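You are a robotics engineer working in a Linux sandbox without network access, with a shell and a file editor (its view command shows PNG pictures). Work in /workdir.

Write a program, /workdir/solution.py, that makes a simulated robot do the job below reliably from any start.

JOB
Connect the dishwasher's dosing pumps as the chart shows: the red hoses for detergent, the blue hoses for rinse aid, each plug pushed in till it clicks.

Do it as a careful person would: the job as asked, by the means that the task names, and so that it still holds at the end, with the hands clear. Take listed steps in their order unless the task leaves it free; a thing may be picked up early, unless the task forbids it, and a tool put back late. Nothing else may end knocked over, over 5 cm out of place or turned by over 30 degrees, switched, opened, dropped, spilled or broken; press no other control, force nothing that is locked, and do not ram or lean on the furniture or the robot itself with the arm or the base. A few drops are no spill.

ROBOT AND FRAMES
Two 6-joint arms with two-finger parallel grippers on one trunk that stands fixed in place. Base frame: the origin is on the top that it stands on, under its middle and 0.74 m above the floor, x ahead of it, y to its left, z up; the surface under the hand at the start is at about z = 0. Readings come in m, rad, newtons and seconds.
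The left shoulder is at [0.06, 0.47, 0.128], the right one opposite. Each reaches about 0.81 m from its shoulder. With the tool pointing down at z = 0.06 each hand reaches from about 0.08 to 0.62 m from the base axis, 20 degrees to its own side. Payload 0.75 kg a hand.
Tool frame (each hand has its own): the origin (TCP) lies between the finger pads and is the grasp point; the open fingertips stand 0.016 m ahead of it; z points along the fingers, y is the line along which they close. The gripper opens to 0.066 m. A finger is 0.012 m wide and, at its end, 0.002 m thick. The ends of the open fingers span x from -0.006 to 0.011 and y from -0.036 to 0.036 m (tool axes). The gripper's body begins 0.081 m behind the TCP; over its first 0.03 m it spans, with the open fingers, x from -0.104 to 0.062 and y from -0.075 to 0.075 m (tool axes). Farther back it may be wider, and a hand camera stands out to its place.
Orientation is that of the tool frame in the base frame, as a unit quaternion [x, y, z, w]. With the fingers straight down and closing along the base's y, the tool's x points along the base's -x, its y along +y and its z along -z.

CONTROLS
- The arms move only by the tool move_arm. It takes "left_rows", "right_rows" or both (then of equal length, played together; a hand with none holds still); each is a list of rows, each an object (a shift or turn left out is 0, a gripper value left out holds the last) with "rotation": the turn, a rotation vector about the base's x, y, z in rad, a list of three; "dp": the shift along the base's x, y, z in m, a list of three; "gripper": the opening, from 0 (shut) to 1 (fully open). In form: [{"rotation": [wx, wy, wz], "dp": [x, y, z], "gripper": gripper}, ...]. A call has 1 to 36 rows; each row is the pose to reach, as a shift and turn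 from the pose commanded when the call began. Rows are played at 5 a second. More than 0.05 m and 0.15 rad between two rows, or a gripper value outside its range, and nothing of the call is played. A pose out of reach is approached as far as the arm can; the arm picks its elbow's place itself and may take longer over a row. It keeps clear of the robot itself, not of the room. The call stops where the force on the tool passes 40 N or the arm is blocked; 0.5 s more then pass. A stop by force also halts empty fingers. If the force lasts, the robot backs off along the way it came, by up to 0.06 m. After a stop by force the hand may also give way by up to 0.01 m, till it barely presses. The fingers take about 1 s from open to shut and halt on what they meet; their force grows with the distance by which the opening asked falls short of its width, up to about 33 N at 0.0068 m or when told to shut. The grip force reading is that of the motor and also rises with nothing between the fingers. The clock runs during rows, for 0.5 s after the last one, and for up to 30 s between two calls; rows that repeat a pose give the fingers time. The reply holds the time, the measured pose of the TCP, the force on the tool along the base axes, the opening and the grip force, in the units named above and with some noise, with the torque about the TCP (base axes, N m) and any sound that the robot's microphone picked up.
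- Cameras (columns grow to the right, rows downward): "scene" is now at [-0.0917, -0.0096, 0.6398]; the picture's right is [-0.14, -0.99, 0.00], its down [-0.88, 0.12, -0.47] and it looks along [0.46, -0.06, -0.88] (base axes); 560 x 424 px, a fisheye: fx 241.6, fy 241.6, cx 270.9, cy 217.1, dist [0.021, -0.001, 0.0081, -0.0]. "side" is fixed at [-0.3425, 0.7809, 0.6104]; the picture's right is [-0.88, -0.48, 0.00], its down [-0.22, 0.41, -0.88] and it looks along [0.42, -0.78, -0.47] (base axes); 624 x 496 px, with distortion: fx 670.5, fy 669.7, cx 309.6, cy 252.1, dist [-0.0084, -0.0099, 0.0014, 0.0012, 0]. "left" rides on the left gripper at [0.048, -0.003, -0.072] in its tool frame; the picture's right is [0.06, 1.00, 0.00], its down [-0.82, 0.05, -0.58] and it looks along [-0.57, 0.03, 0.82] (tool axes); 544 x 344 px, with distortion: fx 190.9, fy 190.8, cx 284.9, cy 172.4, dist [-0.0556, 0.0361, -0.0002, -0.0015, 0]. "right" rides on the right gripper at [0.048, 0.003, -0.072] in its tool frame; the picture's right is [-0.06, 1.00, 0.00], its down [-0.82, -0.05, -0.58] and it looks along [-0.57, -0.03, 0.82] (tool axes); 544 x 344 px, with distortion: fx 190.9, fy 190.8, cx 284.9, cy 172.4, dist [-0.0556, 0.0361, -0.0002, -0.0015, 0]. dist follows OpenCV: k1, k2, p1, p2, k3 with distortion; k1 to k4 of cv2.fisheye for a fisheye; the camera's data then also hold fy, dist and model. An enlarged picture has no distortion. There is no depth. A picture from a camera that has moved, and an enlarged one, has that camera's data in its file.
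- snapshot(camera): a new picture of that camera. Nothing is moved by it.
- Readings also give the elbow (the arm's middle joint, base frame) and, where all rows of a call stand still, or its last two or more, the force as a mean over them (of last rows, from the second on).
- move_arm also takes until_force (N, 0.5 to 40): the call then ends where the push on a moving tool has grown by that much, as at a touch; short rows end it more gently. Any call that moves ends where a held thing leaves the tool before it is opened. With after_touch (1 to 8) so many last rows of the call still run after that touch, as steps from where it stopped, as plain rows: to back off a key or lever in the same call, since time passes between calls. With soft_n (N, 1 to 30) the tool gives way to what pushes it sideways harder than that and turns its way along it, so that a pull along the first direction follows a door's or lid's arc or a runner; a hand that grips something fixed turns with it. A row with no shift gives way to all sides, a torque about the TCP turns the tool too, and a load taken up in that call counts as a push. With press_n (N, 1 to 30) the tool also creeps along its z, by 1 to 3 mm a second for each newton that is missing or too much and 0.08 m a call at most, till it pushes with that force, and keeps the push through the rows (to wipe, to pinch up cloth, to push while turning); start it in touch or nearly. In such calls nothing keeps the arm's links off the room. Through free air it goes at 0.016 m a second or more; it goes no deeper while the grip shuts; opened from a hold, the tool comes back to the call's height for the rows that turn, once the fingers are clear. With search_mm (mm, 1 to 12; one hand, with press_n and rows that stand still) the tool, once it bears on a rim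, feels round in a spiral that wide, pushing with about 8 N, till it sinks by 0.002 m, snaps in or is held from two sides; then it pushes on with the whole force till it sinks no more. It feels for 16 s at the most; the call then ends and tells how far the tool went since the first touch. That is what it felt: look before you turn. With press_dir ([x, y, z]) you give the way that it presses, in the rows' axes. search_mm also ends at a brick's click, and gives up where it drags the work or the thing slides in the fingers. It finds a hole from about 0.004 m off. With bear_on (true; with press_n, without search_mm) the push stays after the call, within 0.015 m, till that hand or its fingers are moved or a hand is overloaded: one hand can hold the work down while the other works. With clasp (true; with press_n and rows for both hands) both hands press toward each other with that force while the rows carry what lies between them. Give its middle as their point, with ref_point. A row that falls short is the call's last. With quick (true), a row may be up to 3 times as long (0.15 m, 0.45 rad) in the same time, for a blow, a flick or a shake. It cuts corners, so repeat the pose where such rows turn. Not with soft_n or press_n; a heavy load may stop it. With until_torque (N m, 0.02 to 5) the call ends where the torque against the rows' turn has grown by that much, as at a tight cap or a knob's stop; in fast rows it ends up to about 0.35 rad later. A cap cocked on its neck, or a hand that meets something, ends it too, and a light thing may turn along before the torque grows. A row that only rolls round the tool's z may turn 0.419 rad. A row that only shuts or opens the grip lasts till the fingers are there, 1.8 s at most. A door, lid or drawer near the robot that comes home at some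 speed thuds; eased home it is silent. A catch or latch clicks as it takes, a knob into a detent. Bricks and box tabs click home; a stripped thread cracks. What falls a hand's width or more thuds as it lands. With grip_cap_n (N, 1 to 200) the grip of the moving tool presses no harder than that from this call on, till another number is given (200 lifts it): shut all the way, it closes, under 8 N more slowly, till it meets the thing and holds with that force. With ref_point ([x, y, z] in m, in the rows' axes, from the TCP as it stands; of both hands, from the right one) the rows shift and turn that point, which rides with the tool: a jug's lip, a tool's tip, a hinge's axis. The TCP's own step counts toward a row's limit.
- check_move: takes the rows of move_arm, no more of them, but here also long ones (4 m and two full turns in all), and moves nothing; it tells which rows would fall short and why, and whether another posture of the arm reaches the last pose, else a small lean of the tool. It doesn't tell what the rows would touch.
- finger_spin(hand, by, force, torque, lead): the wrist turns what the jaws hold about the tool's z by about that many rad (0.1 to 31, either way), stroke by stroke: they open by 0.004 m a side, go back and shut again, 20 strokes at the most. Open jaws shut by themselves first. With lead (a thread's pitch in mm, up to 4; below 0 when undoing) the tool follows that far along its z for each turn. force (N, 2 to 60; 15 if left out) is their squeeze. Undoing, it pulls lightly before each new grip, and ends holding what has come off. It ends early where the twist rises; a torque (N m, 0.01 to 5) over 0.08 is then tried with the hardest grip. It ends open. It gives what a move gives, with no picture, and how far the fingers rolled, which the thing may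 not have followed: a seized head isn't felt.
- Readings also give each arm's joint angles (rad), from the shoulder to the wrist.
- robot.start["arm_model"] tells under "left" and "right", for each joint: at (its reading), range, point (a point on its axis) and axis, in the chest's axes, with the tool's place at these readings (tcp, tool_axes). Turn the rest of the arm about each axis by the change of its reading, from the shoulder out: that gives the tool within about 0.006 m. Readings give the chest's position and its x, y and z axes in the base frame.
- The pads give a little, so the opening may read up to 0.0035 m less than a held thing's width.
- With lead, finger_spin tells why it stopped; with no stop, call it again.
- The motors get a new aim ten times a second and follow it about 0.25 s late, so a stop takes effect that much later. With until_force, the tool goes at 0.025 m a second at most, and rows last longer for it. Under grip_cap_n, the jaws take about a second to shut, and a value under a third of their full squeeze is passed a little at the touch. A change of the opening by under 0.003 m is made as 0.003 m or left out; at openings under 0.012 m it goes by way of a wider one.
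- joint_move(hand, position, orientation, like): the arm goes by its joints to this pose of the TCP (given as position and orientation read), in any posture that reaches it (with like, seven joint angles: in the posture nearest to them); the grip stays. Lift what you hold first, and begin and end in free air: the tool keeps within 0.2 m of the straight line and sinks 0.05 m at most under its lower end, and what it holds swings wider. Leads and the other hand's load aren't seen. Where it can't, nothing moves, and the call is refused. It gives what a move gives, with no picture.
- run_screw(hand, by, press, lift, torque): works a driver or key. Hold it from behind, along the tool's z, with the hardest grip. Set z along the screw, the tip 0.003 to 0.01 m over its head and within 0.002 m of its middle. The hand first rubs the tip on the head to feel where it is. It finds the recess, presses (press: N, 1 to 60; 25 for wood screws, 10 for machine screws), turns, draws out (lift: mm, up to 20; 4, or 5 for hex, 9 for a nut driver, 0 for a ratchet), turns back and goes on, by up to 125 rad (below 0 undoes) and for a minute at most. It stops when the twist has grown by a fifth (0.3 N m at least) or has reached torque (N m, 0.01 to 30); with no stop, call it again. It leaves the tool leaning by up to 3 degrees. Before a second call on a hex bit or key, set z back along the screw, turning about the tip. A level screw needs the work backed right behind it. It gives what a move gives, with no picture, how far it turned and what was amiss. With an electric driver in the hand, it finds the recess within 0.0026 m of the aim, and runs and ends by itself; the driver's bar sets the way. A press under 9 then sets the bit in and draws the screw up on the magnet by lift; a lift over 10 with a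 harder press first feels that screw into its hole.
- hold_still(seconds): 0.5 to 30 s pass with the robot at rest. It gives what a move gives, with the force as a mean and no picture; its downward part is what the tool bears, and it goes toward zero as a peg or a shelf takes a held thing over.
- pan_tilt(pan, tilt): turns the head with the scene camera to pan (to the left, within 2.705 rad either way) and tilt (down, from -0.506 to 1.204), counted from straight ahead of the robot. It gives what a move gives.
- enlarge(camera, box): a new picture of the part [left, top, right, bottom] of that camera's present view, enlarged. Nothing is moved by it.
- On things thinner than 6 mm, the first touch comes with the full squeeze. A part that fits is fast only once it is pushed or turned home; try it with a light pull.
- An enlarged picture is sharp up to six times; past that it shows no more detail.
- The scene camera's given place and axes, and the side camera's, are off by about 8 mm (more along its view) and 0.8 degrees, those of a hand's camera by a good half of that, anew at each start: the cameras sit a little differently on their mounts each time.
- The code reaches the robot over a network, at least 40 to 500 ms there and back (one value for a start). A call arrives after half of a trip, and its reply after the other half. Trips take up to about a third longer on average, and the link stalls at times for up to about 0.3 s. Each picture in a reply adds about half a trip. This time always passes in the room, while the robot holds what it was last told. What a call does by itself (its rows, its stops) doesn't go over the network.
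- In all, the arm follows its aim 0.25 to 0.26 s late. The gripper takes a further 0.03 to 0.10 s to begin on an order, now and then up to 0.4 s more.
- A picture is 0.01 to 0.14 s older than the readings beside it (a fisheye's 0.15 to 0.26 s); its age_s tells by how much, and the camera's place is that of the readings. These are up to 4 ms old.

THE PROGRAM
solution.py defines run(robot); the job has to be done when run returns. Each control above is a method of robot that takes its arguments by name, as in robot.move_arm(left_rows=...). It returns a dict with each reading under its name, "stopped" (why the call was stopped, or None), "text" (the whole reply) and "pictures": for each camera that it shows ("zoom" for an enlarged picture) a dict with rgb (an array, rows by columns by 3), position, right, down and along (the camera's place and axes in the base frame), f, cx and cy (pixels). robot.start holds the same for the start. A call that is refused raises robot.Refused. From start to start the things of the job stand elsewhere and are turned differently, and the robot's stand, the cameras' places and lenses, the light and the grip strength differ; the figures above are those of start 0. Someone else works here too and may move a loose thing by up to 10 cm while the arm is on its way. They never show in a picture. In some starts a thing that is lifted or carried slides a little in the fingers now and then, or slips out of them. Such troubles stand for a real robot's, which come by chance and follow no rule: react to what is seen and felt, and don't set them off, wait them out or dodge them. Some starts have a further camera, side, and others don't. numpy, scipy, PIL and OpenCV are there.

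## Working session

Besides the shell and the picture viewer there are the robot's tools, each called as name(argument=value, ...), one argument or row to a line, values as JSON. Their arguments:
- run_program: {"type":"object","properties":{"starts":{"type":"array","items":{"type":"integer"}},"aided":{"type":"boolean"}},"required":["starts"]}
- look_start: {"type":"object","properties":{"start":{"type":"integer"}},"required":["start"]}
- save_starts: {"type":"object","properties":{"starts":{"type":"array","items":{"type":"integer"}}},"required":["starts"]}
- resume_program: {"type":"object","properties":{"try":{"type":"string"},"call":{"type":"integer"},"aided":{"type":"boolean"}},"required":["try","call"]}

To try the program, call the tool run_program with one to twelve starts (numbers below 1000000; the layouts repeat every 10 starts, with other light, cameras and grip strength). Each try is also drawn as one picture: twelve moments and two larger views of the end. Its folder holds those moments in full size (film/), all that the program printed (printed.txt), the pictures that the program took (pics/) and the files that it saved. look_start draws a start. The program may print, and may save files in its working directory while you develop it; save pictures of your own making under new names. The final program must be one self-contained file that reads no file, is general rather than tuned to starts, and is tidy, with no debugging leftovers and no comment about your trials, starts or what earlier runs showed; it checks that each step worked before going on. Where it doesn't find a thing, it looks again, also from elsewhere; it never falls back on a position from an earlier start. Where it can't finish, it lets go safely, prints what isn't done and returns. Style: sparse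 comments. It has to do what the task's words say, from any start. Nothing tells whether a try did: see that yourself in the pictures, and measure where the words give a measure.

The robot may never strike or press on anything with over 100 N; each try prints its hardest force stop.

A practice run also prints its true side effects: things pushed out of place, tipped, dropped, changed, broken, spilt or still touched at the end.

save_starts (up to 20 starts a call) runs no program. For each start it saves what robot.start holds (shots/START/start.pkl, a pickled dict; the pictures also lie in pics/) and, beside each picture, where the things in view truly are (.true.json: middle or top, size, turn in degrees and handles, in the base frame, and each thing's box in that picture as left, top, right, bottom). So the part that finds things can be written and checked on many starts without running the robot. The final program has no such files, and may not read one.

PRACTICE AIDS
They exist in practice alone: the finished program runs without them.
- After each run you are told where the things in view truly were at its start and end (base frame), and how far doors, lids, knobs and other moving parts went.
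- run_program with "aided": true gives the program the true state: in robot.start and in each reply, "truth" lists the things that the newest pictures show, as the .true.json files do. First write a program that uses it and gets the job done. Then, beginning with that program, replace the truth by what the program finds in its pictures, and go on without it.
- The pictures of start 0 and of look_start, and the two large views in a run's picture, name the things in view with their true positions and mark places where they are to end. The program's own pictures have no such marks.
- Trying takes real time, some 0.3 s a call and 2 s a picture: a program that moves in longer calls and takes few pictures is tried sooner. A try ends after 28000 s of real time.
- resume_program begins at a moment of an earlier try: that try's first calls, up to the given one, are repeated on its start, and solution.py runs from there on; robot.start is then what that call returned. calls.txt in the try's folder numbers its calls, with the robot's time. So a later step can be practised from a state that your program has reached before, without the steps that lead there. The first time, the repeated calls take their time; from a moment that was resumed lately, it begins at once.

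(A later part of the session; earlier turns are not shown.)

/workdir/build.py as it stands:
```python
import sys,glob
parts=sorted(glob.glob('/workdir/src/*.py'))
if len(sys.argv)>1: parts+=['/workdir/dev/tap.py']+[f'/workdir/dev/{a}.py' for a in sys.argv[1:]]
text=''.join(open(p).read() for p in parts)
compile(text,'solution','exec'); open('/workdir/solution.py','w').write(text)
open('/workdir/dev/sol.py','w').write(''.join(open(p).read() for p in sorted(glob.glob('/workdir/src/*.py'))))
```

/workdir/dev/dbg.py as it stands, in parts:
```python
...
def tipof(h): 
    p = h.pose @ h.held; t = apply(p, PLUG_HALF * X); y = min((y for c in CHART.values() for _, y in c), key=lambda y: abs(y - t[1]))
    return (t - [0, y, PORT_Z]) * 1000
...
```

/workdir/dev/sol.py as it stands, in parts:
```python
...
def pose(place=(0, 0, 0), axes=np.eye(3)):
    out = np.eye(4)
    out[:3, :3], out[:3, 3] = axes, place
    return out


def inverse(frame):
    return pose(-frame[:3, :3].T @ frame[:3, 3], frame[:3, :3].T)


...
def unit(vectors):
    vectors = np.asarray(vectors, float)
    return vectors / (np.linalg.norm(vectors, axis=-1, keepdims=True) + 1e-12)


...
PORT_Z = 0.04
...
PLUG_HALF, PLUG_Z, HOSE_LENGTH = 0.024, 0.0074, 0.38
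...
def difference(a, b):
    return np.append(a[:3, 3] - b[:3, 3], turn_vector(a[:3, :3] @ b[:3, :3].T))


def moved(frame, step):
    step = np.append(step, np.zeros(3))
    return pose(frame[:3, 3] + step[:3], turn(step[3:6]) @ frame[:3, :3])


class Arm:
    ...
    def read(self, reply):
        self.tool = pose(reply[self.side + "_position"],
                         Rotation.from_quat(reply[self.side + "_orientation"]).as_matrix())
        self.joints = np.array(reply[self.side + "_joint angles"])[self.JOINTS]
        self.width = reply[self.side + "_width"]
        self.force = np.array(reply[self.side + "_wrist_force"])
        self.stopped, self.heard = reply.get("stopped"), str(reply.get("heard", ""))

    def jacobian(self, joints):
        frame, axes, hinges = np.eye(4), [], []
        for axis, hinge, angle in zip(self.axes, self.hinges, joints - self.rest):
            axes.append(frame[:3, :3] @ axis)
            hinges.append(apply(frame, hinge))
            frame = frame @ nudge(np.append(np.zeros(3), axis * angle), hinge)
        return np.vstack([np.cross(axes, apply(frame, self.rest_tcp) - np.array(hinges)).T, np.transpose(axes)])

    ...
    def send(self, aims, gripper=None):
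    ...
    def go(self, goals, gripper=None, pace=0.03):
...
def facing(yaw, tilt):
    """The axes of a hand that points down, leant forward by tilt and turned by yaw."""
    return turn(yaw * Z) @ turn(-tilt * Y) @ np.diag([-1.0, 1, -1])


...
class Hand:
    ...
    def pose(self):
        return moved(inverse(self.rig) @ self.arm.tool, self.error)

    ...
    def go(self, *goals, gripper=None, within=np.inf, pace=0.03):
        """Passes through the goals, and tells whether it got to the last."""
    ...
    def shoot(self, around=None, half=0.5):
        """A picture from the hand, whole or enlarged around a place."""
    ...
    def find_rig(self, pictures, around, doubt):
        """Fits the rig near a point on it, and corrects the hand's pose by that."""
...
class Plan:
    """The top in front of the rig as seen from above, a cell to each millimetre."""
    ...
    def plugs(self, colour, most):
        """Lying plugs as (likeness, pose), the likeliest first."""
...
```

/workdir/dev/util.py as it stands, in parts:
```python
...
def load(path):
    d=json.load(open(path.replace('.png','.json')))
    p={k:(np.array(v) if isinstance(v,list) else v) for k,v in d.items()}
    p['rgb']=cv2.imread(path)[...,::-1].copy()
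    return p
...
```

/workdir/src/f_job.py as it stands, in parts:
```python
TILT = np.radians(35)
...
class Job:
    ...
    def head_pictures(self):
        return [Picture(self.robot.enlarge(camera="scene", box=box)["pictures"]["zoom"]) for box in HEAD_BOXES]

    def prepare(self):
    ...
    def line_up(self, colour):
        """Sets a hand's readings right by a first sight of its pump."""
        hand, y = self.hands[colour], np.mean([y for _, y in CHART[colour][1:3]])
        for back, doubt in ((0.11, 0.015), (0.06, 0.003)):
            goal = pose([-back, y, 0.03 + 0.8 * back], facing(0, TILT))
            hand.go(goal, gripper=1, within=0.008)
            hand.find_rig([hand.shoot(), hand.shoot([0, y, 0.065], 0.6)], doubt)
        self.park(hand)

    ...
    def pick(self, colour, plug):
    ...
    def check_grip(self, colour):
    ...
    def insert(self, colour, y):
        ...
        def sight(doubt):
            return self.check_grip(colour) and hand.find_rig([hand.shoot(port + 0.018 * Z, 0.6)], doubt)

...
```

```bash
cd /workdir && python3 - <<'E'
p='/workdir/src/f_job.py'; s=open(p).read()
s=s.replace('''        for back, doubt in ((0.11, 0.015), (0.06, 0.003)):
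            goal = pose([-back, y, 0.03 + 0.8 * back], facing(0, TILT))
            hand.go(goal, gripper=1, within=0.008)
            hand.find_rig([hand.shoot(), hand.shoot([0, y, 0.065], 0.6)], doubt)
''','''        pump = np.array([0, y, 0.065])
        for back, doubt in ((0.11, 0.02), (0.06, 0.003)):
            goal = pose([-back, y, 0.03 + 0.8 * back], facing(0, TILT))
            hand.go(goal, gripper=1, within=0.008)
            hand.find_rig([hand.shoot(), hand.shoot(pump, 0.6)], pump, doubt)
''').replace("0.018 * Z, 0.6)], doubt)","0.018 * Z, 0.6)], port, doubt)")
open(p,'w').write(s)
E
cat > dev/b1.py <<'E'

def tr(h, y):
    T = [t for t in h.robot.last['truth'] if 'plug' in t['name']]
    t = min(T, key=lambda t: np.linalg.norm(np.array(t['centre']) - [0.28, y + 0.02, 0.04]))
    return f"T{(np.array(t['centre']) - [0.276, y + 0.02, 0.04]) * 1000} {t['yaw'] + 90:.0f} {t['tilt'] - 90}"
def work(j):
    j.prepare(); j.line_up('blue'); h = j.hands['blue']; arm = h.arm
    plan = Plan(j.head_pictures(), j.head_view)
    plug = min((p for _, p in plan.plugs('blue', 4)), key=lambda p: abs(p[1, 3] + 0.14))
    assert j.pick('blue', plug)
    y = -0.145; port = np.array([0, y, PORT_Z])
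    at = lambda d, a=(0, 0): pose(port + [d - PLUG_HALF, *a]) @ inverse(h.held)
    sight = lambda doubt: j.check_grip('blue') and h.find_rig([h.shoot(port + 0.018 * Z, 0.6)], port, doubt)
    h.go(moved(h.pose, 0.045 * Z), at(-0.03), within=0.004); sight(0.004)
    for k, d in enumerate((0.001, 0.003, 0.002, 0.001, 0.001)):
        h.go(at(-0.03), within=0.003); J = arm.jacobian(arm.joints); p0 = arm.tool; out = []
        for s in [1] * 9 + [-1] * 18:
            arm.send([moved(arm.aim, J[:, k] * d * s)] * 2)
            out.append(difference(arm.tool, p0)[:3] @ unit(J[:3, k]) * 1000)
        P('JOINT', k, 'step mm', round(1000 * d * np.linalg.norm(J[:3, k]), 2), unit(J[:3, k]), np.array(out))
    for trial, (aside, kw) in enumerate((((0, 0.0008), {}), ((0.002, 0.0008), dict(search_mm=4)), ((0, -0.001), dict(search_mm=4)), ((0, 0.0008), dict(soft_n=1)))):
        h.go(at(-0.014), within=0.0015); sight(0.0015); h.go(at(-0.001, aside), within=0.001)
        P('TRIAL', trial, tipof(h), tr(h, y))
        r = j.robot.move_arm(right_rows=[{}] * 12, press_n=6, press_dir=[1, 0, 0], **kw); arm.read(r)
        P('   ->', tipof(h), tr(h, y), arm.force, [l for l in r['text'].split('\n') if not l.startswith(('left', 'right_', 'chest', 'head', 'truth'))])
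        arm.aim, arm.sag = arm.tool, np.zeros(6)
        h.go(moved(h.pose, -0.006 * X))
        P('   back', tipof(h), tr(h, y), arm.force)
Job.work = work
E
python3 build.py dbg b1
```

```text
(no output)
```

run_program(
  starts=[2],
  aided=true,
)

```text
start 2: the program ran to its end; ended at 236 s after 205 calls; force stops 0; side effects: dose blue hose1 b is still touched; picture: runs/019_start2/film.png
truly, at the start (base frame, m): red hose middle [-0.013, 0.224, 0.004]; red hose plug middle [0.091, 0.282, 0.007], turned -79.0 degrees; red hose plug middle [0.106, 0.211, 0.007], turned -79.0 degrees; red hose middle [0.041, 0.108, 0.004]; red hose plug middle [0.16, 0.104, 0.007], turned -110.0 degrees; red hose plug middle [0.135, 0.036, 0.007], turned -110.0 degrees; blue hose middle [0.056, -0.276, 0.004]; blue hose plug middle [0.159, -0.218, 0.007], turned -78.0 degrees; blue hose plug middle [0.174, -0.288, 0.007], turned -78.0 degrees; blue hose middle [0.112, -0.107, 0.004]; blue hose plug middle [0.216, -0.049, 0.007], turned -79.0 degrees; blue hose plug middle [0.23, -0.119, 0.007], turned -79.0 degrees
truly, at the end (base frame, m): red hose middle [-0.013, 0.224, 0.004]; red hose plug middle [0.091, 0.282, 0.007], turned -79.0 degrees; red hose plug middle [0.106, 0.211, 0.007], turned -79.0 degrees; red hose middle [0.041, 0.108, 0.004]; red hose plug middle [0.16, 0.104, 0.007], turned -110.0 degrees; red hose plug middle [0.135, 0.036, 0.007], turned -110.0 degrees; blue hose middle [0.056, -0.276, 0.004]; blue hose plug middle [0.159, -0.218, 0.007], turned -78.0 degrees; blue hose plug middle [0.174, -0.288, 0.007], turned -78.0 degrees; blue hose middle [0.156, -0.095, 0.013]; blue hose plug middle [0.254, -0.023,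 0.008], turned -74.0 degrees; blue hose plug middle [0.278, -0.126, 0.039], turned -89.0 degrees
pick=1
```

```bash
cd /workdir && grep -E "JOINT|TRIAL|->|back|grip|Error" runs/019_start2/dbg.txt | cut -c1-420 | sed -E 's/ +/ /g'
```

```text
[27] grip True 0.0136 [ 1.3 -0.1 0.2][ 0.1 0.8 -0.7]
[29] grip True 0.0136 [ 0.4 -0. 0.5][ 0.1 0.4 -0.3]
[58] JOINT 0 step mm 0.39 [-0.9 0.4 0. ] [-0.1 -0.2 -0.3 -0.2 -0.1 -0. 0. 0.1 1.6 1.7 1.7 1.7 1.3 1.4 1.4 1.2 1. -0.9 -0.9 -1. -1.3 -1.4 -2.3 -2.4 -2.4 -2.6 -3.5]
[86] JOINT 1 step mm 1.12 [-0. -0.2 -1. ] [0.5 1.4 3.8 3.9 5. 5.9 7.1 7.8 8.8 8.8 8.7 8.5 8.4 8.3 8.2 7.9 7.5 7.4 7.2 6.9 5.7 4.9 3.7 3. 2.1 1.4 0.7]
[114] JOINT 2 step mm 0.87 [-0.1 -0.8 -0.6] [ 1.2 2.7 3.3 3.3 4.7 6.5 7.4 8.5 9. 9.8 9.7 9.5 8.7 8. 7.1 6.7 5.7 5.3 4.1 3.4 0.4 0. -0.3 -0.9 -1.2 -1.6 -2.1]
[142] JOINT 3 step mm 0.16 [-0.8 -0.3 -0.5] [0.3 0.6 1. 1.2 2. 2.6 2.9 3. 3.2 3.4 3.6 3.9 3.9 4.4 4.4 4.4 4.6 3.9 4. 4. 4.1 4.1 4.1 4. 4. 3.9 3.6]
[170] JOINT 4 step mm 0.2 [ 0.3 -0.9 0.2] [-0.2 -0.2 -0.4 -0. -0.1 -0.2 -0.4 -0.4 -0.5 -0.5 -0.5 -0.6 -0.6 -0.7 -0.9 -0.9 -1.3 -1.5 -1.6 -1.8 -1.8 -2.2 -2.8 -2.7 -2.7 -2.8 -2.9]
[173] grip True 0.0136 [ 0.3 -0. 0.5][ 0.1 0.2 -0.1]
[176] TRIAL 0 [-0.8 0.6 0.9] T[-1. -0. 0.] 1 0
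[177] -> [4.7 0.3 0.6] T[ 4. -0. 0.] 1 0 [-10. -9.8 0.3] ['t: 184.3', "right joints allow a turn about the tool's z of: [1.222, -4.712]"]
[178] back [4.4 0.2 0.6] T[ 4. -0. 0.] 1 0 [ 2.7 10.2 -4.1]
[181] grip True 0.0136 [ 0.3 -0. 0.5][ 0.1 0.2 -0.1]
[183] TRIAL 1 [-1.1 1.1 0.9] T[-2. 1. 0.] 0 0
[184] -> [ 8.8 0.7 -1.7] T[ 8. -0. -2.] -2 4 [-16.8 -1.5 9.4] ['t: 206.3', "right joints allow a turn about the tool's z of: [1.222, -4.712]", 'the right tool went since the first touch: [0.006, -0.0005, -0.002]']
[185] back [ 8.8 0.6 -1.5] T[ 8. -0. -2.] -1 5 [ 0. 7.6 -3.9]
[189] grip True 0.0136 [0.3 0.2 1. ][ 0.1 0. -0.7]
[194] TRIAL 2 [-1.5 -0.6 -1.2] T[-2. -1. -2.] 1 2
[195] -> [8.6 0.2 0.5] T[ 7. -0. 0.] 1 1 [ 1.2 -1.5 -0.3] ['t: 225.1', "right joints allow a turn about the tool's z of: [1.222, -4.712]", 'the right tool went since the first touch: [0.0075, 0.0022, 0.0031]', 'stopped in row 12 (right hand): it sank and bears again, or is held from two sides; the commanded pose is now the measured one']
[196] back [ 3.4 -0.1 0.4] T[ 2. -1. 0.] 1 1 [ 4.3 12.7 -2.3]
[199] grip True 0.0136 [0.2 0.1 1. ][ 0.2 0. -0.9]
[203] TRIAL 3 [-0.5 -0.5 0.6] T[-1. -1. 0.] 1 2
[204] -> [ 3. -0.1 0.1] T[ 2. -1. -1.] 2 2 [-10.5 -3.3 3.9] ['t: 234.7', "right joints allow a turn about the tool's z of: [1.222, -4.712]"]
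[205] back [ 3.2 -0.3 0.5] T[ 2. -1. -1.] 1 2 [ 3.3 12. -1.8]
```

```bash
cd /workdir && python3 - <<'E'
import pickle,numpy as np
L=pickle.load(open('runs/015_start2/log.pkl','rb'))
for y in (-0.01,-0.179,-0.31):
  last=None
  for i in range(130,len(L)):
    T=[(t['centre'],t['yaw'],t['tilt']) for t in L[i][2].get('truth',[]) if 'plug' in t['name'] and abs(t['centre'][1]-y)<0.006 and t['centre'][0]>0.282]
    if T and T!=last: print(i,T[0],L[i][2].get('heard',''),end='; '); last=T
  print()
print([ (i,l[2]['heard']) for i,l in enumerate(L) if l[2].get('heard')])
E
sed -n '/^\[190\]/,/^\[213\]/p' runs/015_start2/dbg.txt | sed -E 's/ sd \[[^]]*\]\[[^]]*\]//; s/ +/ /g; s/go right //' | cut -c1-130 | grep -v "plug \["
```

```text
131 ([0.284, -0.01, 0.039], -91.0, 92) ; 133 ([0.285, -0.01, 0.04], -91.0, 91) ; 134 ([0.286, -0.01, 0.04], -91.0, 91) ; 135 ([0.29, -0.01, 0.04], -91.0, 91) snap; 136 ([0.29, -0.01, 0.04], -90.0, 91) ; 137 ([0.29, -0.01, 0.04], -91.0, 91) ; 155 ([0.29, -0.01, 0.04], -90.0, 91) ; 
167 ([0.284, -0.179, 0.04], -90.0, 91) ; 168 ([0.285, -0.179, 0.04], -90.0, 91) ; 169 ([0.286, -0.179, 0.04], -91.0, 91) ; 170 ([0.29, -0.179, 0.04], -90.0, 91) snap; 172 ([0.29, -0.179, 0.04], -91.0, 91) ; 218 ([0.29, -0.178, 0.039], -92.0, 92) ; 223 ([0.29, -0.178, 0.04], -92.0, 92) ; 225 ([0.29, -0.177, 0.04], -94.0, 89) ; 226 ([0.29, -0.177, 0.04], -96.0, 90) ; 228 ([0.29, -0.177, 0.04], -96.0, 89) ; 232 ([0.29, -0.177, 0.04], -95.0, 89) ; 235 ([0.29, -0.177, 0.04], -96.0, 90) ; 245 ([0.289, -0.177, 0.04], -94.0, 90) ; 246 ([0.289, -0.178, 0.04], -93.0, 89) ; 248 ([0.289, -0.177, 0.04], -95.0, 90) ; 249 ([0.289, -0.177, 0.04], -97.0, 92) ; 250 ([0.289, -0.177, 0.039], -98.0, 92) ; 251 ([0.289, -0.177, 0.04], -98.0, 90) ; 252 ([0.289, -0.179, 0.04], -91.0, 90) ; 258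 ([0.289, -0.178, 0.039], -93.0, 92) ; 259 ([0.289, -0.178, 0.039], -94.0, 93) ; 262 ([0.289, -0.179, 0.039], -92.0, 92) ; 269 ([0.289, -0.178, 0.04], -92.0, 91) ; 278 ([0.289, -0.179, 0.04], -91.0, 91) ; 284 ([0.289, -0.178, 0.039], -93.0, 92) ; 285 ([0.289, -0.179, 0.039], -92.0, 92) ; 286 ([0.289, -0.178, 0.039], -92.0, 92) ; 288 ([0.289, -0.178, 0.04], -93.0, 91) ; 290 ([0.289, -0.178, 0.04], -92.0, 91) ; 292 ([0.289, -0.178, 0.04], -93.0, 91) ; 293 ([0.289, -0.179, 0.04], -92.0, 91) ; 300 ([0.289, -0.178, 0.04], -92.0, 91) ; 310 ([0.289, -0.179, 0.04], -91.0, 91) ; 313 ([0.289, -0.179, 0.039], -92.0, 92) ; 316 ([0.289, -0.178, 0.039], -97.0, 94) ; 318 ([0.289, -0.178, 0.038], -97.0, 95) ; 319 ([0.289, -0.178, 0.038], -98.0, 95) ; 321 ([0.289, -0.177, 0.038], -98.0, 95) ; 322 ([0.289, -0.179, 0.039], -92.0, 92) ; 327 ([0.289, -0.178, 0.039], -92.0, 92) ; 329 ([0.289, -0.178, 0.04], -93.0, 91) ; 330 ([0.289, -0.178, 0.04], -92.0, 91) ; 332 ([0.289, -0.178, 0.04], -93.0, 91) ; 333 ([0.289, -0.178, 0.04], -92.0, 91) ; 335 ([0.289, -0.178, 0.04], -93.0, 91) ; 336 ([0.289, -0.178, 0.04], -92.0, 90) ; 337 ([0.289, -0.179, 0.04], -91.0, 90) ; 342 ([0.289, -0.178, 0.039], -93.0, 92) ; 345 ([0.289, -0.178, 0.039], -94.0, 92) ; 347 ([0.289, -0.178, 0.039], -94.0, 93) ; 348 ([0.289, -0.179, 0.04], -92.0, 91) ; 350 ([0.289, -0.178, 0.04], -91.0, 89) ; 351 ([0.289, -0.177, 0.04], -94.0, 89) ; 354 ([0.289, -0.177, 0.04], -95.0, 89) ; 355 ([0.289, -0.177, 0.04], -96.0, 89) ; 357 ([0.289, -0.177, 0.04], -95.0, 90) ; 358 ([0.289, -0.177, 0.04], -97.0, 91) ; 359 ([0.289, -0.176, 0.039], -100.0, 92) ; 360 ([0.288, -0.176, 0.04], -98.0, 91) ; 361 ([0.288, -0.179, 0.04], -91.0, 90) ; 366 ([0.288, -0.178, 0.039], -95.0, 93) ; 367 ([0.288, -0.178, 0.039], -96.0, 93) ; 369 ([0.288, -0.178,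 0.039], -95.0, 93) ; 370 ([0.288, -0.178, 0.039], -95.0, 92) ; 371 ([0.288, -0.178, 0.04], -92.0, 92) ; 373 ([0.288, -0.178, 0.04], -91.0, 89) ; 374 ([0.288, -0.177, 0.04], -94.0, 89) ; 379 ([0.288, -0.177, 0.04], -94.0, 90) ; 380 ([0.288, -0.177, 0.04], -96.0, 91) ; 381 ([0.288, -0.177, 0.039], -98.0, 92) ; 382 ([0.288, -0.177, 0.04], -96.0, 91) ; 383 ([0.288, -0.178, 0.04], -91.0, 90) ; 389 ([0.288, -0.178, 0.039], -94.0, 92) ; 392 ([0.288, -0.178, 0.039], -93.0, 92) ; 393 ([0.288, -0.178, 0.039], -92.0, 92) ; 
204 ([0.283, -0.31, 0.039], -92.0, 94) ; 207 ([0.284, -0.31, 0.039], -93.0, 94) ; 209 ([0.289, -0.31, 0.04], -90.0, 89) snap; 211 ([0.289, -0.31, 0.04], -90.0, 90) ; 244 ([0.289, -0.31, 0.04], -91.0, 90) ; 374 ([0.289, -0.31, 0.04], -91.0, 91) ; 
[(135, 'snap'), (170, 'snap'), (209, 'snap')]
[190] [ -62.3 -329.9 54.6] miss [-2.9 1.7 1.8] F [-2.5 2.8 7.7] True tip [-33. 1.9 1.6]
[191] grip True 0.0136 [-1.3 -0. -2.8][ 0.3 -0. -0.2]
[192] rig True [10.4 -9.3 1.9 18.8 1.2 -9.1] (share 0.64 n 55) tip [-32.7 0.7 1.8]
[194] [ -46.4 -329.9 54.6] miss [-0.2 0.3 -0.3] F [ 5.8 3.2 -7.8] True tip [-14.2 0.4 -0.3]
[195] grip True 0.0136 [-1.4 -0. -2.8][ 0.3 0. -0.2]
[196] rig True [ 9.6 -8.1 1.5 19.3 3.1 -9.9] (share 0.52 n 40) tip [-15.2 1.6 -1.1]
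[200] [ -34.3 -329.9 54.6] miss [-0.1 -0.6 -0.7] F [ -3.3 -11.5 -0.1] True tip [-2.2 -0.7 -0.9]
[201] [ -31.5 -329.9 54.6] miss [ 0.6 -0.4 0.1] F [-9.1 -6.9 3.1] True tip [ 1.5 -0.3 0.2]
[202] [ -27.8 -329.9 54.6] miss [-2.8 0.2 -0.8] F [-14.4 -9.1 4.7] True tip [ 1.5 0. -1. ]
[203] [ -27.8 -329.9 55.6] miss [-0.9 0.5 -1.5] F [-9.7 -2.3 -6.4] True tip [ 3.6 0.4 -0.5]
[204] [ -25.7 -328.9 54.1] miss [ 0.8 -1. 0.1] F [-13.9 -8.3 0.9] True tip [ 7.4 0.2 -0.5]
[205] press [ 7.4 0.3 -0.5] [-15.7 -13.5 -2.2] 
[206] press [ 7.6 0.2 -0.6] [-22.2 -11.9 -1.9] 
[207] press [ 7.9 0.2 -0.6] [-26.3 -10. 1.2] 
[208] press [ 8.4 -0. -0.7] [-28.4 -12.1 -0.3] 
[209] press [13.7 0.1 2.4] [-18.1 -6.9 -4. ] snap 
[209] PUSH True
[210] INSERT True
[212] [ -30.5 -329.7 86.8] miss [ 1. -0.4 -1.3] F [ 2.4 -1. -10.4] True 
[213] [-107.6 -481.6 300. ] miss [-0.4 1.1 1. ] F [ -4.9 1.8 -12.3] True 
```

```bash
cd /workdir && python3 - <<'E'
import pickle,re,collections
o=pickle.load(open('runs/017_start0/reach.pkl','rb'))
for k,t in o.items():
    if re.search(r'short: row (1|2)\b',t) and k[3]>0.1: print(k,t[22:260])
E
```

```text
(0.018, 35, -40, np.float64(0.245)) hort: row 2, 3 (row 2: the arm can't take that pose from this posture; short by 0.007 m and 0.0 rad; another posture of the arm reaches the last pose)
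(0.018, 35, -40, np.float64(0.28)) hort: row 2, 5, 6, 7, 8, 9, 10, 11, 12, 13, 14, 15, 16, 17, 18, 19, 20, 21, 22, 23, 24, 25, 26 (row 2: the arm can't take that pose from this posture; short by 0.008 m and 0.0 rad; no clear posture reaches the last pose from here; it does
(0.018, 35, -20, np.float64(0.35)) hort: row 2, 9, 10, 11, 12, 13, 14, 15, 16, 17, 18, 19, 20, 21, 22, 23, 24, 25, 26 (row 2: the arm can't take that pose from this posture; short by 0.005 m and 0.0 rad; no clear posture reaches the last pose from here)
(0.018, 35, -20, np.float64(0.385)) hort: row 2, 3, 5, 7, 8, 9, 10, 11, 12, 13, 14, 15, 16, 17, 18, 19, 20, 21, 22, 23, 24, 25, 26 (row 2: the arm can't take that pose from this posture; short by 0.006 m and 0.0 rad; no clear posture reaches the last pose from here)
(0.018, 45, -40, np.float64(0.245)) hort: row 2, 3, 4, 5, 6 (row 2: the arm can't take that pose from this posture; short by 0.067 m and 0.0 rad; another posture of the arm reaches the last pose)
(0.018, 45, -40, np.float64(0.28)) hort: row 2, 3, 4, 5, 6, 7, 8, 9, 10, 11, 12, 13, 14, 15, 16, 17, 18, 19, 20, 21, 22, 23, 24, 25, 26 (row 2: the arm can't take that pose from this posture; short by 0.059 m and 0.0 rad; no clear posture reaches the last pose from here; i
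(0.018, 45, -20, np.float64(0.385)) hort: row 2, 3, 4, 5, 6, 7, 8, 9, 10, 11, 12, 13, 14, 15, 16, 17, 18, 19, 20, 21, 22, 23, 24, 25, 26 (row 2: the arm can't take that pose from this posture; short by 0.047 m and 0.0 rad; no clear posture reaches the last pose from here)
```

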